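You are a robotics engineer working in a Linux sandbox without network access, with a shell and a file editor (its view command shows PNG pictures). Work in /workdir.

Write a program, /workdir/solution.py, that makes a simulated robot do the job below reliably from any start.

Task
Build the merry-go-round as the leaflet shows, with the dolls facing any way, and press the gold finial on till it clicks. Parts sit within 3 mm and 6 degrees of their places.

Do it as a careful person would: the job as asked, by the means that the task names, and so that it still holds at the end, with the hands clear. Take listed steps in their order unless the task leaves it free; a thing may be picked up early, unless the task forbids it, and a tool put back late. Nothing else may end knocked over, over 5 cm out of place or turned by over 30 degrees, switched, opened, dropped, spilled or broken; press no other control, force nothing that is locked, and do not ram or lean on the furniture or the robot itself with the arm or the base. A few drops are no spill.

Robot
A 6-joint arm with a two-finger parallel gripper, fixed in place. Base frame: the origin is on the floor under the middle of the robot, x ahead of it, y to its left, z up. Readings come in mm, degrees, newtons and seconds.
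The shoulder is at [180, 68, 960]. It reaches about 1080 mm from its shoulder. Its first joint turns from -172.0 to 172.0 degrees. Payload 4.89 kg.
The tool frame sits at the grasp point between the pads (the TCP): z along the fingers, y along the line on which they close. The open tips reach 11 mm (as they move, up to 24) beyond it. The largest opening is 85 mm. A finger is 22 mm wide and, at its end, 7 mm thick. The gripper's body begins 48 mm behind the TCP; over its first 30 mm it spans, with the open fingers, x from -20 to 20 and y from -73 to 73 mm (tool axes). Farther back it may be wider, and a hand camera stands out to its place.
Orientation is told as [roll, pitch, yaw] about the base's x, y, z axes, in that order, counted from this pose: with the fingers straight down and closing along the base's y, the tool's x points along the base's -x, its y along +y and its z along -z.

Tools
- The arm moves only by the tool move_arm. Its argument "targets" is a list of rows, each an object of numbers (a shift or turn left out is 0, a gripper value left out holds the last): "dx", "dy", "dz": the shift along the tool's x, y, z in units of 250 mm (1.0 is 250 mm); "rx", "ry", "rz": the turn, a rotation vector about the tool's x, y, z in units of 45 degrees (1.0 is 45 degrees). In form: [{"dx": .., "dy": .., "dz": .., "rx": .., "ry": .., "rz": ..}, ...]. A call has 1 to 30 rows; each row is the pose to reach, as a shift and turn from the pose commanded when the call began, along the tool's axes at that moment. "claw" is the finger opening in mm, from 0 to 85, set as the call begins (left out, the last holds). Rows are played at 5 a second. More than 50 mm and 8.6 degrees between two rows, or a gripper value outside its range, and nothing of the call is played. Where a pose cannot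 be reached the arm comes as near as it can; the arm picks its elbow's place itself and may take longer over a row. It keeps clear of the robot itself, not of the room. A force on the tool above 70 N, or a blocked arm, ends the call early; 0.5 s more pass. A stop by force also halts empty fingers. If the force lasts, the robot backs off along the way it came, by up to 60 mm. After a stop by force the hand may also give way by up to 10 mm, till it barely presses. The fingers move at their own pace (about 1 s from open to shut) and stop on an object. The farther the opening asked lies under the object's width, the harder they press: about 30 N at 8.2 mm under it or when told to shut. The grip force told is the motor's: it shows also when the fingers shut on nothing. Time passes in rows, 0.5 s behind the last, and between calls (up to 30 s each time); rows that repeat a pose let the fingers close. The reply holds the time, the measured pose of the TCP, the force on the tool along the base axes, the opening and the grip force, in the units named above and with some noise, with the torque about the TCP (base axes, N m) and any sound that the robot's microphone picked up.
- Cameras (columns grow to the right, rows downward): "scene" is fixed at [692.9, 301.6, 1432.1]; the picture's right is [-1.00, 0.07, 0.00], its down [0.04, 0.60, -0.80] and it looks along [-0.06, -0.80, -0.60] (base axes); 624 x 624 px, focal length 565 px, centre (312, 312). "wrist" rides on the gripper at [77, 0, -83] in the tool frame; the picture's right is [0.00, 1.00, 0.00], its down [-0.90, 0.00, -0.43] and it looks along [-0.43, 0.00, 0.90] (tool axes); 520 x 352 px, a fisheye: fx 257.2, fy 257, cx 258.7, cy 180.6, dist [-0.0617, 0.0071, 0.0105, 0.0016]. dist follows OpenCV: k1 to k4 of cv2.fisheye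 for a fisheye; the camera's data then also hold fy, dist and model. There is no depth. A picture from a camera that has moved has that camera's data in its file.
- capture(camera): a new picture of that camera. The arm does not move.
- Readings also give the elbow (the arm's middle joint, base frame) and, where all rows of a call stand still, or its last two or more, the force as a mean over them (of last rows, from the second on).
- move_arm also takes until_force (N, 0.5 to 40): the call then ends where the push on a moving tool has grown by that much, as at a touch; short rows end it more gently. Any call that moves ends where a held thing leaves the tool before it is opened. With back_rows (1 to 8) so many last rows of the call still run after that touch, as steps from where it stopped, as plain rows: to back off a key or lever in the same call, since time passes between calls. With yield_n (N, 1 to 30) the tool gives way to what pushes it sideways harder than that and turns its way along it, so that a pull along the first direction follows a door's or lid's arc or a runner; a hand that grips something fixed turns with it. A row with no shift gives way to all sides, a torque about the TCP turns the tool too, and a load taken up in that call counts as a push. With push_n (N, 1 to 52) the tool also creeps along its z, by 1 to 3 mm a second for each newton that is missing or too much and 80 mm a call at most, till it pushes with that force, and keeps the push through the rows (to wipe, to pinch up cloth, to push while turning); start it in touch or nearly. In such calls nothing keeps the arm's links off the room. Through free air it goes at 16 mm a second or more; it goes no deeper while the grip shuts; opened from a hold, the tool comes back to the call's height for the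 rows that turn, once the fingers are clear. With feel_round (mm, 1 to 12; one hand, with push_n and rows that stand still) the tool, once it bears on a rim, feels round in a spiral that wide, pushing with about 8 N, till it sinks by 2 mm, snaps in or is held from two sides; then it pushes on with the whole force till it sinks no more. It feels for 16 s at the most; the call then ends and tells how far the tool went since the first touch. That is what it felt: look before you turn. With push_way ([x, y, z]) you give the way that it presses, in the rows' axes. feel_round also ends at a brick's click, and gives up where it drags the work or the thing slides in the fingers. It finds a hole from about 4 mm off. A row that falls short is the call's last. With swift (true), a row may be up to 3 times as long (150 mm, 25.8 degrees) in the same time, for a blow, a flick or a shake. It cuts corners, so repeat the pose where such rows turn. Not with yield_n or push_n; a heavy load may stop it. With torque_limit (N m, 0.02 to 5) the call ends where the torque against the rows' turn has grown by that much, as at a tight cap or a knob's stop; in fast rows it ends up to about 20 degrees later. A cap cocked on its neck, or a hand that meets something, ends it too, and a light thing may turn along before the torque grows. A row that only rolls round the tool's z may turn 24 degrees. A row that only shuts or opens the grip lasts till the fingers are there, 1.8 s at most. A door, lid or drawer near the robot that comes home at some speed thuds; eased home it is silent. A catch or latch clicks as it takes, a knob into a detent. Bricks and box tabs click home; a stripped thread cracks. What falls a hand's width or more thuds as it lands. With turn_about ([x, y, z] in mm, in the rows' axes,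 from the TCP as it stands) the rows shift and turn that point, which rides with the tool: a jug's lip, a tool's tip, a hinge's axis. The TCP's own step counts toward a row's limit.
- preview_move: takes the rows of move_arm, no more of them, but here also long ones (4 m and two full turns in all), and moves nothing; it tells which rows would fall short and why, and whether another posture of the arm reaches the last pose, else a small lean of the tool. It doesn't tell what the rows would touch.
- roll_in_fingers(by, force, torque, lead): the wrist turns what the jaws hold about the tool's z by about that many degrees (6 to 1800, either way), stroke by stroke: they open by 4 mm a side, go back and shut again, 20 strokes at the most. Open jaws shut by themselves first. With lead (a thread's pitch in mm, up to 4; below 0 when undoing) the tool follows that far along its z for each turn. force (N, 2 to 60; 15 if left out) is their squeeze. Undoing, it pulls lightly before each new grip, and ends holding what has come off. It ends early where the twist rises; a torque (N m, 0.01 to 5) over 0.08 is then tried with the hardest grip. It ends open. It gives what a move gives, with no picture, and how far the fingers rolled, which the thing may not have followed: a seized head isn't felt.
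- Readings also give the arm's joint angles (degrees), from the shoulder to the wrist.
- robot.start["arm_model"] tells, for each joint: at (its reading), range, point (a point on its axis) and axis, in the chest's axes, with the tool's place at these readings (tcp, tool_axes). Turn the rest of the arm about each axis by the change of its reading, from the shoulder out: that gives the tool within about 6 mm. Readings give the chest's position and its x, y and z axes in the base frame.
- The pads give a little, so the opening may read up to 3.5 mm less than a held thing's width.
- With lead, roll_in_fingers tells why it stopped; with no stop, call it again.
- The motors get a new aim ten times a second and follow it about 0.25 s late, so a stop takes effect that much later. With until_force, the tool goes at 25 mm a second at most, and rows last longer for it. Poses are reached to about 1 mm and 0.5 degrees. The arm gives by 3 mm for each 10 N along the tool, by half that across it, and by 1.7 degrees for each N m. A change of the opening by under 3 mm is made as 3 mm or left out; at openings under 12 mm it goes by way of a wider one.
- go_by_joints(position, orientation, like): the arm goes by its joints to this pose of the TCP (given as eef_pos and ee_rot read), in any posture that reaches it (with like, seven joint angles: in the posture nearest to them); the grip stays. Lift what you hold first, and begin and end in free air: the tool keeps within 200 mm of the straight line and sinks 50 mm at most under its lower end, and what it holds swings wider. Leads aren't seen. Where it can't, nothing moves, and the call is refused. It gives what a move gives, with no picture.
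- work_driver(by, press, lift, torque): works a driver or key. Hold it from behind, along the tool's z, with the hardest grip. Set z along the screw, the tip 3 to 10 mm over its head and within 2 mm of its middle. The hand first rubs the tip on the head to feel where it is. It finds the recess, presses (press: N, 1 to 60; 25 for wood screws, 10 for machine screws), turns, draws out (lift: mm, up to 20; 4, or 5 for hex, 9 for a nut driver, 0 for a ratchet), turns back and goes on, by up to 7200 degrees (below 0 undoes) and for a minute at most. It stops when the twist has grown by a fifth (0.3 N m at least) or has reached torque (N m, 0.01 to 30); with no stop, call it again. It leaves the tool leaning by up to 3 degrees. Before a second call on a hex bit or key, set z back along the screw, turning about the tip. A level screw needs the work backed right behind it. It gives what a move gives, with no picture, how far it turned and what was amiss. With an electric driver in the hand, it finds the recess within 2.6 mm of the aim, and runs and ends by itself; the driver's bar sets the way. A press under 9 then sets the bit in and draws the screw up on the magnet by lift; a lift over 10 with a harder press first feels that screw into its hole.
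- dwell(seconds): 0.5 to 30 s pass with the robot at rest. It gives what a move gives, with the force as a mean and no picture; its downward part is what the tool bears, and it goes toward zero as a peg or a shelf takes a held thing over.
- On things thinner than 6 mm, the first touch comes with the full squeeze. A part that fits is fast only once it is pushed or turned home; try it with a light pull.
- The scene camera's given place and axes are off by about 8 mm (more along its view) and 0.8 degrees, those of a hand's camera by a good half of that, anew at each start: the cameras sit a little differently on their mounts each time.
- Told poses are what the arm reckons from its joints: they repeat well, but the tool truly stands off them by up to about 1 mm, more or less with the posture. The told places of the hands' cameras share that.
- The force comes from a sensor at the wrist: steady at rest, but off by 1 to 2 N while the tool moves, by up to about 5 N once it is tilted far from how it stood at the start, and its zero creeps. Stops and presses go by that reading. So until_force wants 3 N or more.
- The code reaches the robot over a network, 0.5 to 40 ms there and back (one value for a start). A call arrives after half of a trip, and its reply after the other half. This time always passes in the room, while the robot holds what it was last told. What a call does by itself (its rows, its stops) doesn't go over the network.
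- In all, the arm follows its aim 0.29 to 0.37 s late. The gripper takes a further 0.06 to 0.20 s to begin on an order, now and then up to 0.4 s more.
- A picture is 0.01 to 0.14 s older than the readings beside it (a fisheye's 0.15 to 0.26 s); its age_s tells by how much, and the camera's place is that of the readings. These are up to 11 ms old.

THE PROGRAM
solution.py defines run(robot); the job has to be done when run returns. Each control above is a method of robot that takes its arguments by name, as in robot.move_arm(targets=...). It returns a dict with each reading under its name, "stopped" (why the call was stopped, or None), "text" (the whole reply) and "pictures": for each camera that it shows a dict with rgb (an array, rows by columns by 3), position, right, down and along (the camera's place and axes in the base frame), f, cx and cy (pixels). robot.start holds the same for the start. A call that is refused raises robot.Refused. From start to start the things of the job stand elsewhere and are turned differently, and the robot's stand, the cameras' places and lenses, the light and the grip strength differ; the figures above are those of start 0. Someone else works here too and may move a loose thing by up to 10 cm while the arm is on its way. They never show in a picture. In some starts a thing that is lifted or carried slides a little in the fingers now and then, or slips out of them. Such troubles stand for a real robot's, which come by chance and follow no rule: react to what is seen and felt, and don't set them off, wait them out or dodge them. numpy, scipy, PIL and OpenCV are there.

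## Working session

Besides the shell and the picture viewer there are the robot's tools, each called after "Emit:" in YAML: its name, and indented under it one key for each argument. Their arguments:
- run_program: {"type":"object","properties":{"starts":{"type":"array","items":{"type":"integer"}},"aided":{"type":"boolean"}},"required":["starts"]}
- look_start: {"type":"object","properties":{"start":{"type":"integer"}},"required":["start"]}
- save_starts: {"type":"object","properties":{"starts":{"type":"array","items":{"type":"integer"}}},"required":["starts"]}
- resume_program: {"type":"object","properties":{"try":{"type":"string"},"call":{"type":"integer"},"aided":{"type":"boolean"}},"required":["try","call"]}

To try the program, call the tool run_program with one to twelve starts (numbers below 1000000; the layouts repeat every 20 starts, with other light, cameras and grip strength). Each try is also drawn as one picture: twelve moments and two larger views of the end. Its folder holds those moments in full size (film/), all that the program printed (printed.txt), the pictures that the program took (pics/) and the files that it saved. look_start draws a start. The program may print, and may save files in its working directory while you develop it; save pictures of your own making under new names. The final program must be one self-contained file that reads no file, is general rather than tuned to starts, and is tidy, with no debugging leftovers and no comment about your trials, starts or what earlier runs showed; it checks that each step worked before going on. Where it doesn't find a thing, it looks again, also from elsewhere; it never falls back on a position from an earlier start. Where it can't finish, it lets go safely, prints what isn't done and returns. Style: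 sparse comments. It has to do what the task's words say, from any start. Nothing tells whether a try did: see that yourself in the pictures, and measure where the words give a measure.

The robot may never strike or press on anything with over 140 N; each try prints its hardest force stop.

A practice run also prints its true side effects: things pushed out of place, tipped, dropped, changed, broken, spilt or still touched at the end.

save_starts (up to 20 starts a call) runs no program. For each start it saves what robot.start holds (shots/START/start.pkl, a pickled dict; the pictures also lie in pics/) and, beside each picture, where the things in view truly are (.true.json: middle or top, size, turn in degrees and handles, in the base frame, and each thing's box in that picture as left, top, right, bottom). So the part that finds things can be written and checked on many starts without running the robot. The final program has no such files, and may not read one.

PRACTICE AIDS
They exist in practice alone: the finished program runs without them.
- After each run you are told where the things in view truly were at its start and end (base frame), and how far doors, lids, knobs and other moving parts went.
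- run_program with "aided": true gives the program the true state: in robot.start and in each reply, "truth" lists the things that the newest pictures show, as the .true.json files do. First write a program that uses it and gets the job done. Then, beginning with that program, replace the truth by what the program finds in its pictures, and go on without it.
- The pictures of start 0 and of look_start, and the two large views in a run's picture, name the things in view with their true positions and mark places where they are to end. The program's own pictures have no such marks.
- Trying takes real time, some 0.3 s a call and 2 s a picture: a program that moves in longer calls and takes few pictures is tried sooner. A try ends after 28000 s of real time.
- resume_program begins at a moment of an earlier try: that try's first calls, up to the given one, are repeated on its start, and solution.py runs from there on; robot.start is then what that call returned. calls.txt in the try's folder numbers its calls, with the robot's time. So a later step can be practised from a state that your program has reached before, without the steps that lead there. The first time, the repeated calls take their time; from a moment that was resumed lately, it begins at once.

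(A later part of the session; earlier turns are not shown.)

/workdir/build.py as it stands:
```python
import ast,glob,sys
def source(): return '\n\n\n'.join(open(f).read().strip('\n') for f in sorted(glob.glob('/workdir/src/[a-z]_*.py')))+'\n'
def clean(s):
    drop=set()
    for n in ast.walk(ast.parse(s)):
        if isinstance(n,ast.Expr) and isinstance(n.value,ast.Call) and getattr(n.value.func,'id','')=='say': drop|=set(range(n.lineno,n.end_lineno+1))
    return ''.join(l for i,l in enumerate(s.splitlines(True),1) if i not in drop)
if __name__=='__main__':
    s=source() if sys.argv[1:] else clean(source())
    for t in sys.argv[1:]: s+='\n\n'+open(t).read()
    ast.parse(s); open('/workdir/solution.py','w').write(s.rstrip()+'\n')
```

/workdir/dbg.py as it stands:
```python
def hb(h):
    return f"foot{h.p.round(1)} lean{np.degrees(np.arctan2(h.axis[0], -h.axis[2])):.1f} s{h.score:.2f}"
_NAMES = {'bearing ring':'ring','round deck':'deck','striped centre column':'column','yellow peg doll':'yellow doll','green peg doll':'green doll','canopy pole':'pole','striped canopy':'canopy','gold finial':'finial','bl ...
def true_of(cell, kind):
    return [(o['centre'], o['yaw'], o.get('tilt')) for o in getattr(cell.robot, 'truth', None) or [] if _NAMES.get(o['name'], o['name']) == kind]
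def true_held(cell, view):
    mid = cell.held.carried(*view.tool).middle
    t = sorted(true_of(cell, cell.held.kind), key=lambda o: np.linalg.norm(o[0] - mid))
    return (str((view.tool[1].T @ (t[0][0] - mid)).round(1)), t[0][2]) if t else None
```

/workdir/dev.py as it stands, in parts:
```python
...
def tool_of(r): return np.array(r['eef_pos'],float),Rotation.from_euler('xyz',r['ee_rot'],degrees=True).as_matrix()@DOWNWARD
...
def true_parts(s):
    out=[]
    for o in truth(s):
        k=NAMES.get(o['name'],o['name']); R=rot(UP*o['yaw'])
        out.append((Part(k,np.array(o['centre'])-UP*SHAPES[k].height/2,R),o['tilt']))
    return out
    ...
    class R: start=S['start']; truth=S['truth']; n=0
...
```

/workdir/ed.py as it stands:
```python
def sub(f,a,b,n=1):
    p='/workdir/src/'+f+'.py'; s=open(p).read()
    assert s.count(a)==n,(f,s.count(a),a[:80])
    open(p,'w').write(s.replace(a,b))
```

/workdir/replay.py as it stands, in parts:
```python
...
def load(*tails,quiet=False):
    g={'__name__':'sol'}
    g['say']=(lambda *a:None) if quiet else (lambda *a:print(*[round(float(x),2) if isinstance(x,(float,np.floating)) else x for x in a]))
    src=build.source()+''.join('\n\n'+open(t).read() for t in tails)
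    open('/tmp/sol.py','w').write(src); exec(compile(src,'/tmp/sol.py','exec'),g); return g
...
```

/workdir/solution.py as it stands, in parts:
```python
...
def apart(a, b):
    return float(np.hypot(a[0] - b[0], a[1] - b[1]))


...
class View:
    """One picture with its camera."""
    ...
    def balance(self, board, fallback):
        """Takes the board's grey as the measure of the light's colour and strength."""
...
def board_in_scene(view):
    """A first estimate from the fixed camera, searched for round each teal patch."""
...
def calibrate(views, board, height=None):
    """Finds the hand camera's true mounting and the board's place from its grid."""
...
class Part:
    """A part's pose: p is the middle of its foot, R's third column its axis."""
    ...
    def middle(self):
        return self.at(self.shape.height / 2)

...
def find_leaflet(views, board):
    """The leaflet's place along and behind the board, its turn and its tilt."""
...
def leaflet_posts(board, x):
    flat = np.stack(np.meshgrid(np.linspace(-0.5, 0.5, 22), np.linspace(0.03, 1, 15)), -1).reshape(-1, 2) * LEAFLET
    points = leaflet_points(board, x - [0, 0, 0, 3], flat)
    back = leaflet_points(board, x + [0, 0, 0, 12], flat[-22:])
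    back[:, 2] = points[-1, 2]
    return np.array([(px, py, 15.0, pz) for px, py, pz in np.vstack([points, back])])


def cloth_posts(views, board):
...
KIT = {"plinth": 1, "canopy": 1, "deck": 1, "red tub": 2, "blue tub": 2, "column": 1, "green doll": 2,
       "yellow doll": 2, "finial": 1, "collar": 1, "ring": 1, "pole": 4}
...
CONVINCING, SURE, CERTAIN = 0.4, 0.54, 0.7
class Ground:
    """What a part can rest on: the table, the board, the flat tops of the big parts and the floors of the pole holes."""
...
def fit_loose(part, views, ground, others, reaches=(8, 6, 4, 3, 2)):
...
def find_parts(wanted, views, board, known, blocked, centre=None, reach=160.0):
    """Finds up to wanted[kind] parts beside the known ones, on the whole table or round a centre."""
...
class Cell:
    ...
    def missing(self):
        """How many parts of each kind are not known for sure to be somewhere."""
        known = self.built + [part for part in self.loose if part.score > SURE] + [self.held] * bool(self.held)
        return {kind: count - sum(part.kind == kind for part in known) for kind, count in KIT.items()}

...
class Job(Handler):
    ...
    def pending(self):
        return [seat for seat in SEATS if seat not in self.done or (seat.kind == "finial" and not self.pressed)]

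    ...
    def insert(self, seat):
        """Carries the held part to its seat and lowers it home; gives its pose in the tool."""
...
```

View /tmp/m1.png

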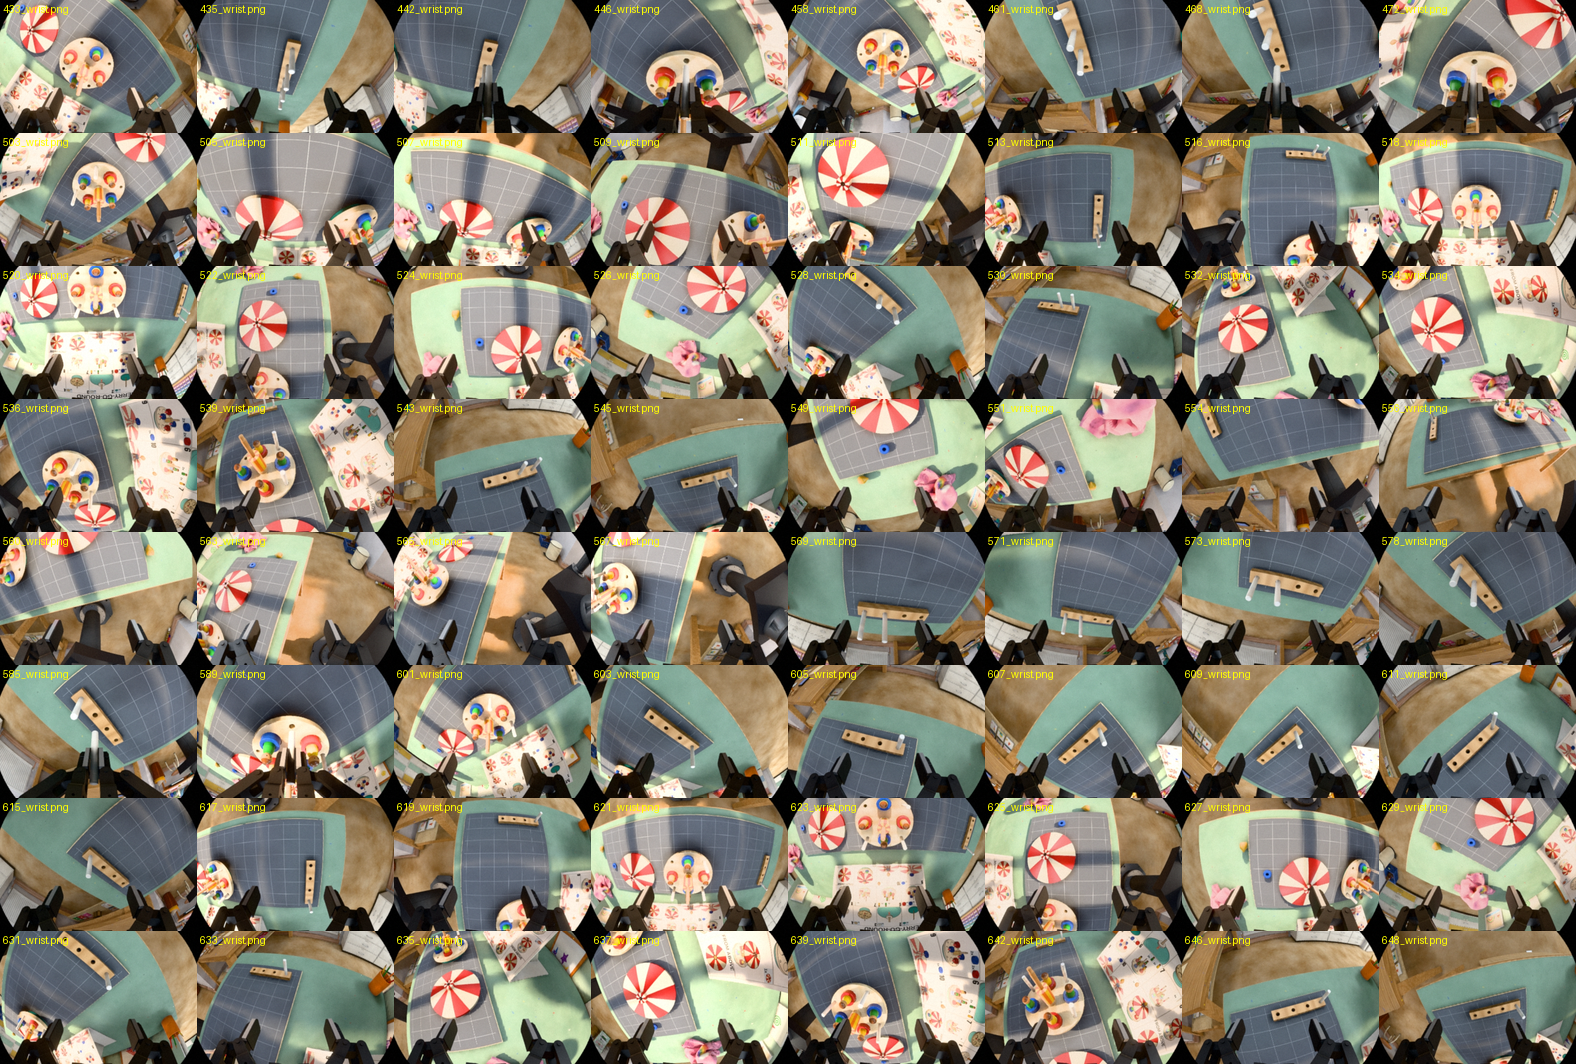

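```bash
cd /workdir && sed -n '/^def guesses_at/,/^def fit_loose/p' solution.py | sed -n '14,70p'; cat > off.py <<'EOF'
from dev import *
import dev, sys
from PIL import Image
def pic(f):
    c=json.load(open(f[:-3]+'json')); c['rgb']=np.array(Image.open(f).convert('RGB')); return c
def offline(run,last=None):
    fs=sorted(glob.glob(f'runs/{run}/pics/*_wrist.png'),key=lambda f:int(f.split('/')[-1].split('_')[0]))
    st=pickle.load(open('shots/0/start.pkl','rb')); w=View(st['pictures']['wrist']); p,R=tool_of(st); cam=(R.T@(w.told_p-p),R.T@w.told_R)
    def view(f,mount):
        c=pic(f); t=View(c); R=t.told_R@cam[1].T; return View(c,mount,(t.told_p-R@cam[0],R),85)
    scene=View(pic(sorted(glob.glob(f'runs/{run}/pics/*_scene.png'))[0])); board=board_in_scene(scene); grey=np.full(3,110.)
    vs=[]
    for f in fs[1:8]:
        v=view(f,np.zeros(6)); v.balance(board,grey); grey=v.grey; vs.append(v)
    _,board,ag,err=calibrate(vs,board)
    for v in vs+[scene]: v.balance(board,grey)
    fix=np.vstack([leaflet_posts(board,find_leaflet(vs+[scene],board)),cloth_posts(vs,board)])
    mount,b2,_,_=calibrate([view(f,np.zeros(6)) for f in fs[1:8]],board,747.7)
    later={}
    for f in fs[8:last]:
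        v=view(f,mount); v.balance(b2,grey); grey=v.grey; later[int(f.split('/')[-1].split('_')[0])]=v
    return vs,board,fix,b2,later
if __name__=='__main__':
    vs,board,fix,b2,later=offline(sys.argv[1],140)
    print([v.grey.round() for v in vs])
    for p in find_parts(KIT,vs,board,[],fix): print(p.kind,p.stance,p.middle.round(),round(p.score,2),p.sunk)
    for n in (435,461,505,528,530,543,569,571,573,578,603,605,607,609,611,615):
        if n in later:
            v=later[n]; ps=[Part('pole',np.array([x,y,747.7]),np.eye(3),sunk=18.) for x,y in((824,-187),(856,-219))]
            print(n,v.grey.round(),[round(fit_loose(p,[v],Ground(b2),[]).score,2) for p in ps],[round(q.score,2) for q in find_parts(Counter(['pole']*2),[v],b2,[],fix,ps[1].p*[1,1,0],100)])
EOF
time ./py off.py 026_start135 2>&1 | grep -v "^calib\|^mount\|^leaflet\|^   "
```

```text
        found.append(guess(ground.leaning_axis(spot, shape.radius), "leaning"))
    return found


def spots_of(kind, lying, views, ground, cells, free):
    """The places where the views agree best on a part's colour."""
    shape = SHAPES[kind]
    body = shape.pieces[0][1][-1][1]
    heights = [shape.radius] if lying else [0.8 * body] if body < 30 else np.array([0.3, 0.6, 0.95]) * body
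    colour = "red" if kind == "canopy" else shape.colour
    cells = cells * [1, 1, 0] + ground.level(cells)[..., None] * UP
    layers = [votes(views, colour, cells + UP * height) for height in heights]
    share = np.float32(np.mean([mean * ramp(weight, 0.05, 0.3) for mean, weight in layers], axis=0))
    step = np.linalg.norm((cells[0, 1] - cells[0, 0])[:2])
    extent = max(shape.radius, shape.height / 2) if lying else shape.radius
    span = np.arange(-int(extent / step) - 3, int(extent / step) + 4) * step
    distance = np.hypot(span, span[:, None])
    disc = ramp(distance, shape.radius + step / 2, shape.radius - step / 2)
    border = (distance > extent + step / 2) * (distance <= span[-1])
    match = cv2.filter2D(share, -1, np.float32(disc / disc.sum() - 0.8 * border / border.sum()))
    if lying:
        match = ndi.gaussian_filter(match, shape.height / 8 / step)
    match *= free
    peaks = np.argwhere((match == ndi.maximum_filter(match, 2 * int(max(shape.radius, 12) / step) + 1)) & (match > 0.1))
    return [(match[i, j], cells[i, j], lying) for i, j in peaks]


def upside_down(part):
    return replace(part, p=part.at(part.shape.height), R=part.R @ rot([180, 0, 0]))


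def hollowness(tub, views):
    """How much darker than its rim the middle of a tub's top looks; a middling value where no view shows it."""
    top = tub.shape.height
    rings = tub.world(np.array([[radius * heading(angle) + top * UP for angle in range(0, 360, 15)] for radius in (8.5, 16.3)]))
    facing = [view for view in views if unit(view.p - tub.at(top)) @ tub.axis > 0.22 and view.shows(view.project(rings)).all()]
    return max((np.median(np.diff(view.sample(view.colour("light"), view.project(rings)), axis=0)) for view in facing), default=0.35)


def fit_loose(part, views, ground, others, reaches=(8, 6, 4, 3, 2)):
[array([ 99., 109., 122.], dtype=float32), array([ 94., 104., 118.], dtype=float32), array([103., 112., 125.], dtype=float32), array([108., 111., 117.], dtype=float32), array([169., 160., 156.], dtype=float32), array([111., 118., 131.], dtype=float32), array([172., 161., 155.], dtype=float32)]
plinth upright [ 531. -438.  837.] 0.78 0.0
deck upright [ 677. -312.  763.] 0.73 0.0
canopy upright [ 371. -612.  773.] 0.68 0.0
red tub upright [698. -18. 759.] 0.86 0.0
red tub upright [ 580. -170.  759.] 0.84 0.0
blue tub upright [ 660. -137.  759.] 0.82 0.0
blue tub upright [ 506. -268.  759.] 0.79 0.0
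green doll upright [ 514. -575.  776.] 0.73 0.0
collar upright [ 250. -679.  753.] 0.7 0.0
green doll upright [ 224. -723.  776.] 0.69 0.0
yellow doll upright [ 279. -473.  776.] 0.68 0.0
finial lying [ 130. -669.  753.] 0.63 0.0
yellow doll upright [ 325. -456.  776.] 0.61 0.0
column lying [ 846. -209.  755.] 0.58 0.0
pole upright [ 792. -155.  789.] 0.77 18.0
pole upright [ 760. -124.  790.] 0.75 18.0
ring upright [ 115. -569.  752.] 0.65 0.0
pole lying [ 174. -505.  751.] 0.45 0.0
435 [ 95. 105. 118.] [np.float64(0.45), np.float64(0.12)] [np.float64(0.54), np.float64(0.46)]
461 [ 98. 107. 121.] [np.float64(0.77), np.float64(0.77)] [np.float64(0.77), np.float64(0.77)]
505 [138. 136. 137.] [0.0, 0.0] []
528 [ 99. 108. 120.] [np.float64(0.67), np.float64(0.71)] [np.float64(0.71), np.float64(0.67)]
530 [ 94. 104. 118.] [np.float64(0.74), np.float64(0.73)] [np.float64(0.74), np.float64(0.73)]
543 [ 86.  97. 109.] [np.float64(0.65), np.float64(0.68)] [np.float64(0.68), np.float64(0.65)]
569 [ 87.  97. 109.] [np.float64(0.85), np.float64(0.81)] [np.float64(0.85), np.float64(0.81)]
571 [ 93. 102. 116.] [np.float64(0.68), np.float64(0.79)] [np.float64(0.79), np.float64(0.7)]
573 [ 90. 100. 113.] [np.float64(0.79), np.float64(0.79)] [np.float64(0.79), np.float64(0.79)]
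578 [ 86.  95. 107.] [np.float64(0.79), np.float64(0.8)] [np.float64(0.8), np.float64(0.79)]
603 [ 91.  99. 111.] [np.float64(0.06), np.float64(0.71)] [np.float64(0.71), np.float64(0.63)]
605 [ 89. 100. 113.] [np.float64(0.11), np.float64(0.7)] [np.float64(0.7), np.float64(0.47)]
607 [101. 111. 124.] [np.float64(0.04), np.float64(0.78)] [np.float64(0.78)]
609 [100. 111. 124.] [np.float64(0.02), np.float64(0.78)] [np.float64(0.78)]
611 [ 90. 102. 115.] [np.float64(0.1), np.float64(0.71)] [np.float64(0.71), np.float64(0.4)]
615 [ 83.  92. 103.] [np.float64(0.03), np.float64(0.79)] [np.float64(0.79), np.float64(0.4)]
real	0m23.346s
user	0m22.504s
sys	0m0.712s
```

```bash
cd /workdir && grep -n "^LOOKALIKES" -A2 solution.py; sed -n '/^def rack_posts/,/^KIT/p' solution.py; sed -n '/^def guesses_at/,/^def spots_of/p' solution.py | head -16; cat > /tmp/e5.py <<'EOF'
import sys,glob; sys.path.insert(0,'/workdir')
from ed import sub
sub('g_find','''reaches=(8, 6, 4, 3, 2)):
    inverted =''','''reaches=(8, 6, 4, 3, 2)):
    if not views:
        return replace(part, score=0.0)
    inverted =''')
sub('j_cell','''            sure = self.built + self.illusions + [part for part in self.loose if part.score > SURE]
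''','''            sure = self.built + [part for part in self.loose if part.score > SURE]
            sure += [part for part in self.illusions if self.missing()[part.kind] > 0]
''')
sub('j_cell','''        self.loose = find_parts(KIT, views, self.board, [], self.fixtures)
''','''        # The poles come first, as their wooden rack can pass for a lying part.
        poles = find_parts(Counter(pole=KIT["pole"]), views, self.board, [], self.fixtures)
        self.loose = [pole for pole in poles if pole.sunk and pole.score > CERTAIN]
        self.loose += find_parts(self.missing(), views, self.board, self.loose, self.fixtures)
''')
sub('l_job','''            except Trouble as trouble:
''','''            except Stuck:
                raise
            except Exception as trouble:
''')
sub('l_job','''            if self.setbacks[seat] > 7 and seat in self.pending():
''','''            if (self.setbacks[seat] > 7 or (upset and self.arm.reply["time"] > PATIENCE)) and seat in self.pending():
''')
sub('l_job','''PECKS = [''','''PATIENCE = 3000.0
PECKS = [''')
sub('l_job','''    except (Stuck, Trouble) as problem:
''','''    except Exception as problem:
''',2)
EOF
python3 /tmp/e5.py; cat > t_sv.py <<'EOF'
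from off import *
import io,contextlib
for run in sys.argv[1:]:
    with contextlib.redirect_stdout(io.StringIO()):
        vs,board,fix,b2,later=offline(run,8)
        t=time.time(); poles=find_parts(Counter(pole=4),vs,board,[],fix); sure=[p for p in poles if p.sunk and p.score>CERTAIN]
        rest=find_parts({k:n-len(sure)*(k=='pole') for k,n in KIT.items()},vs,board,sure,fix)
    tr=[p for p,_ in true_parts(int(run.split('start')[1]))]
    bad=[(p.kind,p.stance,p.middle.round().tolist(),round(p.score,2)) for p in sure+rest if any(q.kind==p.kind for q in tr) and min(apart(q.middle,p.middle) for q in tr if q.kind==p.kind)>6]
    print(run,'poles',[float(round(p.score,2)) for p in poles],'missing',[k for k,n in KIT.items() if sum(p.kind==k and p.score>SURE for p in sure+rest)<n],'wrong',bad,'g',[int(v.grey[0]) for v in vs],flush=True)
EOF
(./py t_sv.py 026_start135 026_start134 026_start120 026_start122 026_start125 026_start128 022_start101 022_start103 022_start104 022_start106 > /tmp/sv1.txt 2>&1 & ./py t_sv.py 026_start137 026_start132 026_start133 026_start136 026_start138 026_start139 022_start107 022_start109 022_start110 022_start111 > /tmp/sv2.txt 2>&1; wait; cat /tmp/sv1.txt /tmp/sv2.txt | cut -c1-260)
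```

```text
720:LOOKALIKES = (("plinth", "canopy", "deck"), ("red tub", "blue tub", "collar", "green doll"),
721-              ("column", "yellow doll", "finial"), ("ring", "pole"))
722-CONVINCING, SURE, CERTAIN = 0.4, 0.54, 0.7
def rack_posts(poles):
    """The bar that a row of poles stands in."""
    feet = np.array([pole.p for pole in poles])
    middle = feet.mean(0)
    along = np.linalg.svd(feet - middle)[2][0]
    half = np.abs((feet - middle) @ along).max() + 12
    return np.array([(*(middle + s * along)[:2], 18.0, middle[2] + RACK_HEIGHT) for s in np.linspace(-half, half, 13)])


# ---------------------------------------------------------------- finding parts

KIT = {"plinth": 1, "canopy": 1, "deck": 1, "red tub": 2, "blue tub": 2, "column": 1, "green doll": 2,
def guesses_at(kind, spot, lying, ground):
    shape = SHAPES[kind]

    def guess(axis, stance):
        return ground.settle(Part(kind, spot - axis * shape.height / 2, swing(UP, axis), stance=stance))

    if lying:
        return [guess(heading(a), "lying") for a in np.arange(0, 180 if shape.reversible else 360, 20 if kind == "pole" else 30)]
    inset = ground.board.inset(spot)
    found = []
    if not -shape.radius + 4 < inset < -4:
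        found.append(Part(kind, np.r_[spot[:2], ground.level(spot)], np.eye(3), sunk=RACK_HEIGHT * (kind == "pole")))
    if -shape.radius - 8 < inset < 4:
        found.append(guess(ground.leaning_axis(spot, shape.radius), "leaning"))
    return found

026_start135 poles [0.77, 0.75, 0.69, 0.67] missing ['pole'] wrong [('column', 'lying', [846.0, -209.0, 755.0], np.float64(0.57)), ('pole', 'lying', [174.0, -505.0, 751.0], np.float64(0.45))] g [99, 94, 103, 108, 169, 111, 172]
026_start134 poles [0.78, 0.78, 0.76, 0.76] missing [] wrong [] g [127, 127, 134, 118, 124, 116, 138]
026_start120 poles [0.76, 0.74, 0.72, 0.68] missing [] wrong [] g [97, 104, 100, 100, 88, 101, 96]
026_start122 poles [0.75, 0.72, 0.71, 0.7] missing [] wrong [] g [124, 142, 119, 128, 117, 129, 115]
026_start125 poles [0.76, 0.74, 0.7, 0.68] missing [] wrong [] g [118, 118, 114, 106, 113, 114, 105]
026_start128 poles [0.84, 0.83, 0.83, 0.82] missing [] wrong [] g [69, 85, 80, 89, 85, 94, 104]
022_start101 poles [0.77, 0.76, 0.74, 0.67] missing [] wrong [] g [99, 98, 105, 99, 99, 104, 104]
022_start103 poles [0.78, 0.77, 0.74, 0.71] missing [] wrong [] g [109, 106, 103, 118, 111, 106, 111]
022_start104 poles [0.82, 0.82, 0.79, 0.79] missing [] wrong [] g [67, 73, 74, 77, 91, 80, 120]
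022_start106 poles [0.77, 0.74, 0.72, 0.71] missing [] wrong [] g [104, 119, 114, 105, 116, 114, 129]
026_start137 poles [0.76, 0.42] missing ['deck', 'pole'] wrong [('pole', 'lying', [873.0, -433.0, 760.0], np.float64(0.46)), ('pole', 'lying', [801.0, -547.0, 749.0], np.float64(0.41))] g [128, 123, 125, 120, 113, 127, 120]
026_start132 poles [0.77, 0.74, 0.71, 0.69] missing [] wrong [] g [115, 126, 116, 116, 96, 115, 89]
026_start133 poles [0.74, 0.73, 0.71, 0.71] missing [] wrong [] g [106, 103, 120, 101, 116, 110, 122]
026_start136 poles [0.86, 0.86, 0.84, 0.84] missing [] wrong [] g [93, 114, 124, 111, 111, 123, 131]
026_start138 poles [0.81, 0.78, 0.77, 0.72] missing [] wrong [] g [95, 111, 106, 106, 98, 104, 124]
026_start139 poles [0.74, 0.73, 0.72, 0.71] missing [] wrong [] g [97, 111, 116, 127, 104, 109, 116]
022_start107 poles [0.76, 0.75, 0.75, 0.74] missing [] wrong [] g [106, 102, 94, 94, 108, 99, 96]
022_start109 poles [0.73, 0.71, 0.69, 0.65] missing [] wrong [] g [108, 111, 125, 108, 123, 120, 123]
022_start110 poles [0.77, 0.72, 0.7, 0.69] missing [] wrong [] g [84, 96, 91, 87, 88, 84, 88]
022_start111 poles [0.81, 0.81, 0.8, 0.77] missing [] wrong [] g [96, 92, 94, 94, 101, 85, 88]
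```

```bash
cd /workdir && ls && ls src snap | head -80 && wc -l src/*.py && cat src/j_cell.py
```

```text
__pycache__
audit.py
build.py
cal.pkl
core0.py
dbg.py
dev.py
dims.py
dry.py
ds.py
ed.py
inj_drop.py
mont.py
off.py
pics
pre_canopy.py
py
rec.py
replay.py
runs
shots
snap
solution.py
src
st.py
start0
state.pkl
t_cover.py
t_cover_old.py
t_fin.py
t_find.py
t_grip.py
t_held.py
t_lean.py
t_links.py
t_moved.py
t_peck.py
t_plan.py
t_slide.py
t_slip.py
t_sv.py
t_yellow.py
trace.txt
v
vis0.py
x1.py
x2.py
x3.py
x3b.py
x4.py
x5.py
x6.py
x7.py
x8.py
snap:
012.py
014.py
015.py
016.py
017.py
018.py
019.py
020.py
021.py
022.py
026.py

src:
a_base.py
b_view.py
c_hand.py
d_board.py
e_parts.py
f_room.py
g_find.py
h_arm.py
i_grip.py
j_cell.py
k_hands.py
l_job.py
    73 src/a_base.py
   125 src/b_view.py
    36 src/c_hand.py
   117 src/d_board.py
   286 src/e_parts.py
    75 src/f_room.py
   196 src/g_find.py
   172 src/h_arm.py
   154 src/i_grip.py
   267 src/j_cell.py
   179 src/k_hands.py
   419 src/l_job.py
  2099 total


# ---------------------------------------------------------------- looking and moving

# Camera places (u, v, height) over the board with the tool's yaw from the board's and its lean.
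SURVEY = ((-330, -90, 312, 90, 10), (-170, -60, 332, 0, 30), (0, -130, 342, 90, 0), (0, -20, 330, 90, -15),
          (170, -60, 332, 180, 30), (330, -90, 312, 90, 10), (250, -50, 292, 35, -15))


class Cell:
    """The robot with what it knows of the table."""

    def __init__(self, robot):
        self.robot, self.arm = robot, Arm(robot)
        wrist, (p, R) = View(robot.start["pictures"]["wrist"]), self.arm.pose
        self.camera = (R.T @ (wrist.told_p - p), R.T @ wrist.told_R)
        self.mount, self.grey, self.board, self.hover = np.zeros(6), np.full(3, 110.0), None, (p, R)
        self.loose, self.built, self.illusions, self.held = [], [], [], None
        self.fixtures, self.rack, self.rack_full = np.zeros((0, 4)), np.zeros((0, 4)), True

    def look(self):
        picture = self.robot.capture(camera="wrist")["pictures"]["wrist"]
        told = View(picture)
        R = told.told_R @ self.camera[1].T
        view = View(picture, self.mount, (told.told_p - R @ self.camera[0], R), self.arm.gap)
        view.balance(self.board, self.grey)
        self.grey = view.grey
        return view

    def others(self, part=None):
        return [other for other in self.loose + self.built + self.illusions if other is not part]

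    def posts(self, without=(), extra=()):
        parts = [part for part in self.others() + list(extra) if part not in without]
        return np.vstack([self.fixtures, self.rack] + [posts_of(part) for part in parts])

    def ground(self, part=None):
        return Ground(self.board, self.others(part))

    def blanket(self, height):
        return np.array([[*self.board.centre[:2], 900.0, self.board.z + height]])

    def way_test(self, opening, posts):
        """A test of whether the hand, with what it holds, passes through a list of poses clear of these posts."""
        arm = self.arm
        fingers, body = hand_points(round(opening), round(min(opening, arm.gap)))
        between = ([self.held.world(skin)[::2] for skin in self.held.shape.skins] if self.held
                   else [fingers[::6] * [1, 0.5, 1], fingers[::6] * [1, 0, 1]])
        cloud = np.vstack([fingers[::3], body[::2]] + between)
        cramped = max(arm.chain.solve([arm.aim])[1][0], -20)

        def free(poses):
            for dense in (poses, subdivided(poses, 4)):
                _, spare, links = arm.chain.solve(dense)
                needed = 6.0 if len(poses) < 3 else 10.0
                rooms = (body_room(step, cloud, link, posts, self.board) for step, link in zip(dense, links))
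                if spare.min() < min(-0.9, cramped - 1) or any(room < needed for room in rooms):
                    return False
            return True

        return free

    def route(self, pose, opening):
        """The poses across that join the way up from here with the way down to a pose, clear of everything."""
        arm = self.arm
        free = self.way_test(opening, np.vstack([self.posts(), self.blanket(50 if apart(arm.aim[0], pose[0]) > 40 else -20)]))

        def join(start, end, rises):
            for heights in rises:
                ends = [(np.r_[p[:2], max(p[2], height)], R) for (p, R), height in zip((start, end), heights)]
                for level in (True, False) if self.held else (False,):
                    across = arm.sweep(*ends, level)
                    if free(across):
                        return across
            return None

        ceilings = [arm.chain.ceiling(end) for end in (arm.aim, pose)]
        heights = np.arange(min(arm.aim[0][2], pose[0][2], self.board.z + 330), self.board.z + 340, 18)
        across = join(arm.aim, pose, [np.minimum(height, ceilings) for height in heights])
        if across:
            return across
        outward = unit(((arm.aim[0] + pose[0]) / 2 - arm.chain.points[0]) * [1, 1, 0])
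        for out, height, lean in ((640, 250, 0), (700, 300, 20), (560, 330, 0)):
            for yaw in (yaw_of(arm.aim[1]), yaw_of(pose[1]), bearing(outward)):
                via = (np.r_[(arm.chain.points[0] + outward * out)[:2], self.board.z + height], rot(np.cross(outward, UP) * lean) @ attitude(yaw))
                first = join(arm.aim, via, [(min(height, ceilings[0]), 0) for height in heights[::2]])
                second = first and join(via, pose, [(0, min(height, ceilings[1])) for height in heights[::2]])
                if second:
                    return first + second
        raise Trouble("there is no free way to the next pose")

    def travel(self, pose, claw=None):
        arm = self.arm
        options = {} if claw is None else {"claw": claw}
        top, *across = self.route(pose, max(arm.gap, claw or 0))
        if top[0][2] > arm.aim[0][2] + 0.5:
            arm.go(arm.line(top[0], step=35))
        if across[-1][0][2] > pose[0][2] + 0.5:
            arm.go(across, **options)
            across, options = arm.line(*pose, step=30), {}
        arm.go(across + [pose] * 2, **options)
        self.hover = pose

    def back_out(self):
        """Returns to where the hand last hovered if the arm is too stretched or cramped to rise straight."""
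        arm, (p, R) = self.arm, self.arm.aim
        if apart(p, self.hover[0]) < 30 and arm.chain.solve([arm.aim, (np.r_[p[:2], self.hover[0][2]], R)])[1].min() < -6:
            say("back out")
            arm.play(arm.line(*self.hover, step=5) + [self.hover], until_force=12)

    def room_at(self, pose):
        """The room round the wide open hand; none where it can't get."""
        _, spare, links = self.arm.chain.solve([pose])
        return body_room(pose, np.vstack(hand_points(85, 0))[::2], links[0], self.posts(), self.board) if spare[0] > 0 else 0.0

    def look_from(self, eye, yaw, lean):
        R = attitude(yaw, lean)
        self.travel((eye - R @ self.camera[0], R), None if self.held else 85)
        return self.look()

    def look_at(self, point, earlier=(), distance=270.0):
        """A view of a point from a new side."""
        options = []
        for yaw in range(0, 360, 30):
            for lean in (0, -12, 50):
                R = attitude(yaw, lean)
                eye = point - distance * (R @ self.camera[1])[:, 2]
                novelty = min([angle_between(eye - point, view.p - point) for view in earlier] + [40])
                options.append((np.linalg.norm(turn_of(R @ self.arm.aim[1].T)) - 12 * novelty, (eye - R @ self.camera[0], R), (eye, yaw, lean)))
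        options.sort(key=lambda option: option[0])
        for _, pose, place in options:
            if self.room_at(pose) > 20:
                return self.look_from(*place)
        raise Trouble("there is no place to look from")

    def look_round(self, point, count=3, distance=270.0):
        views = []
        for _ in range(count):
            views.append(self.look_at(point, views, distance))
        return views

    def overview(self):
        return [self.look_from(self.board.world([u, v, height]), self.board.yaw + yaw, lean) for u, v, height, yaw, lean in SURVEY]

    def free_spots(self, radius, near, without=()):
        """Places on the board with this much room round them, the nearest first."""
        u, v = np.meshgrid(np.arange(-380.0, 381, 10), np.arange(-130.0, 111, 10))
        spots, posts = self.board.world(np.stack([u, v, 0 * u], -1).reshape(-1, 3)), self.posts(without)
        room = np.minimum((np.linalg.norm(spots[:, None, :2] - posts[:, :2], axis=-1) - posts[:, 2]).min(1), self.board.inset(spots) + 25)
        return spots[np.argsort(np.linalg.norm(spots - near, axis=1) + 30 * (radius - room).clip(0))]

    def touch_board(self):
        """The board's height as the shut fingertips feel it, or None."""
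        arm = self.arm
        spot = self.free_spots(45, self.board.world([0, -100, 0]))[0]
        self.travel((spot + UP * (tip_reach(0) + 62), attitude(self.board.yaw + 90)), claw=0)
        touched = arm.shift(-52 * UP, step=5, until_force=6) or arm.shift(-18 * UP, step=1.5, until_force=4)
        height = arm.pose[0][2] - tip_reach(0)
        arm.shift(60 * UP)
        return height if touched and abs(height - self.board.z) < 4 else None

    def survey(self):
        """Finds the board, the hand camera's mounting, the things to keep clear of and the parts."""
        scene = View(self.robot.start["pictures"]["scene"])
        for shift in ([0, 0, 60], [0, 120, 0], None):
            self.board = board_in_scene(scene)
            if self.board:
                break
            if shift is None:
                raise Stuck("the project board is not to be seen")
            self.arm.shift(np.array(shift, float))
            scene = View(self.robot.capture(camera="scene")["pictures"]["scene"])
        for _ in range(3):
            self.fixtures = self.blanket(AXLE_TOP + 5)
            views = self.overview()
            _, self.board, agreeing, error = calibrate(views, self.board)
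            say("calibration", agreeing, error, self.board.x)
            if agreeing > 300 and error < 0.45:
                break
        else:
            raise Stuck("the board's grid is not to be seen")
        for view in views + [scene]:
            view.balance(self.board, self.grey)
        self.fixtures = np.vstack([leaflet_posts(self.board, find_leaflet(views + [scene], self.board)), cloth_posts(views, self.board)])
        # The poles come first, as their wooden rack can pass for a lying part.
        poles = find_parts(Counter(pole=KIT["pole"]), views, self.board, [], self.fixtures)
        self.loose = [pole for pole in poles if pole.sunk and pole.score > CERTAIN]
        self.loose += find_parts(self.missing(), views, self.board, self.loose, self.fixtures)
        self.note_rack()
        height = self.touch_board()
        self.mount, self.board, _, _ = calibrate(views, self.board, height)
        say("board", self.board.x, "felt", height)
        say("mount", self.mount)
        self.loose = [self.refit(part, views) for part in self.loose]

    def note_rack(self):
        poles = [part for part in self.loose if part.sunk and part.score > SURE]
        if poles and self.rack_full:
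            self.rack = rack_posts(poles)

    def note(self, part):
        """Enters a find; it may take the place of a more doubtful one."""
        doubted = [old for old in self.loose if old.kind == part.kind and old.score <= SURE]
        same = [old for old in doubted if overlap(old, part)]
        self.loose.append(part)
        if same or len(doubted) + (part.score <= SURE) > self.missing()[part.kind]:
            self.loose.remove(min((same or doubted) + [part], key=lambda old: (old.score, apart(old.p, part.p))))

    def doubt(self, part):
        """Notes that the hand had no luck with a find; the second time, a weak one counts as an illusion."""
        part.misses += 1
        if part.misses > 1 and part.score < CERTAIN:
            self.loose.remove(part)
            self.illusions.append(part)

    def refit(self, part, views, chief=False):
        """A loose part's pose in new views; a poor fit competes with a fresh search on the spot."""
        fit = fit_loose(part, showing(views, part.middle), self.ground(part), self.others(part))
        if fit.score < (CERTAIN if chief else SURE):
            known = [other for other in self.others(part) if other.score > CONVINCING]
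            for rival in find_parts(Counter([part.kind]), views, self.board, known, self.fixtures, part.middle * [1, 1, 0], part.shape.radius + 50):
                if rival.score > (fit.score + 0.06 if chief else CERTAIN):
                    return replace(rival, sunk=min(rival.sunk, part.sunk), misses=part.misses)
        return fit

    def missing(self):
        """How many parts of each kind are not known for sure to be somewhere."""
        known = self.built + [part for part in self.loose if part.score > SURE] + [self.held] * bool(self.held)
        return {kind: count - sum(part.kind == kind for part in known) for kind, count in KIT.items()}

    def take_stock(self, views, centre=None, reach=170.0, wanted=None):
        """Checks the loose parts that the views show and finds those that are missing, round a centre or anywhere."""
        for i, part in enumerate(self.loose):
            chief = part.kind == wanted and apart(part.middle, centre) < 10
            near = [view for view in views if chief or in_sight(view, part, self.others(part))]
            if near and (centre is None or apart(part.middle, centre) < reach):
                fit = self.refit(part, near, chief)
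                say("   stock", part.kind, part.p, "->", fit.p, round(fit.score, 2))
                if fit.score > (CONVINCING if chief or part.score <= SURE else SURE):
                    self.loose[i] = replace(fit, score=max(fit.score, part.score * (apart(fit.middle, part.middle) < 5)))
                elif fit.score < 0.25 or chief:
                    self.loose[i] = replace(part, score=0.0)
        if any(count > 0 for count in self.missing().values()):
            sure = self.built + [part for part in self.loose if part.score > SURE]
            sure += [part for part in self.illusions if self.missing()[part.kind] > 0]
            for part in find_parts(self.missing(), views, self.board, sure, self.fixtures, centre, reach):
                self.note(part)
                say("   found", part.kind, part.stance, part.p, round(part.score, 2))
            self.note_rack()

    def examine(self, part):
        self.take_stock(self.look_round(part.middle, distance=240), part.middle, wanted=part.kind)

    def search(self, kind, centre):
        """Looks for the missing parts of a kind, first round a place and then all over the table."""
        views = []
        for _ in range(3 if centre is not None else 0):
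            views.append(self.look_at(np.r_[centre[:2], self.board.z], views))
            self.take_stock(views, centre, 220)
            if self.missing()[kind] <= 0:
                return
        self.take_stock(views + self.overview())
        for u, v in ((-300, 170), (300, 170), (0, 130), (-430, 0), (430, 0), (-250, -200), (250, -200), (0, -200)):
            if self.missing()[kind] <= 0:
                return
            spot = self.board.world([u, v, 0])
            self.take_stock(self.look_round(spot, 2, 300), spot, 220)
```

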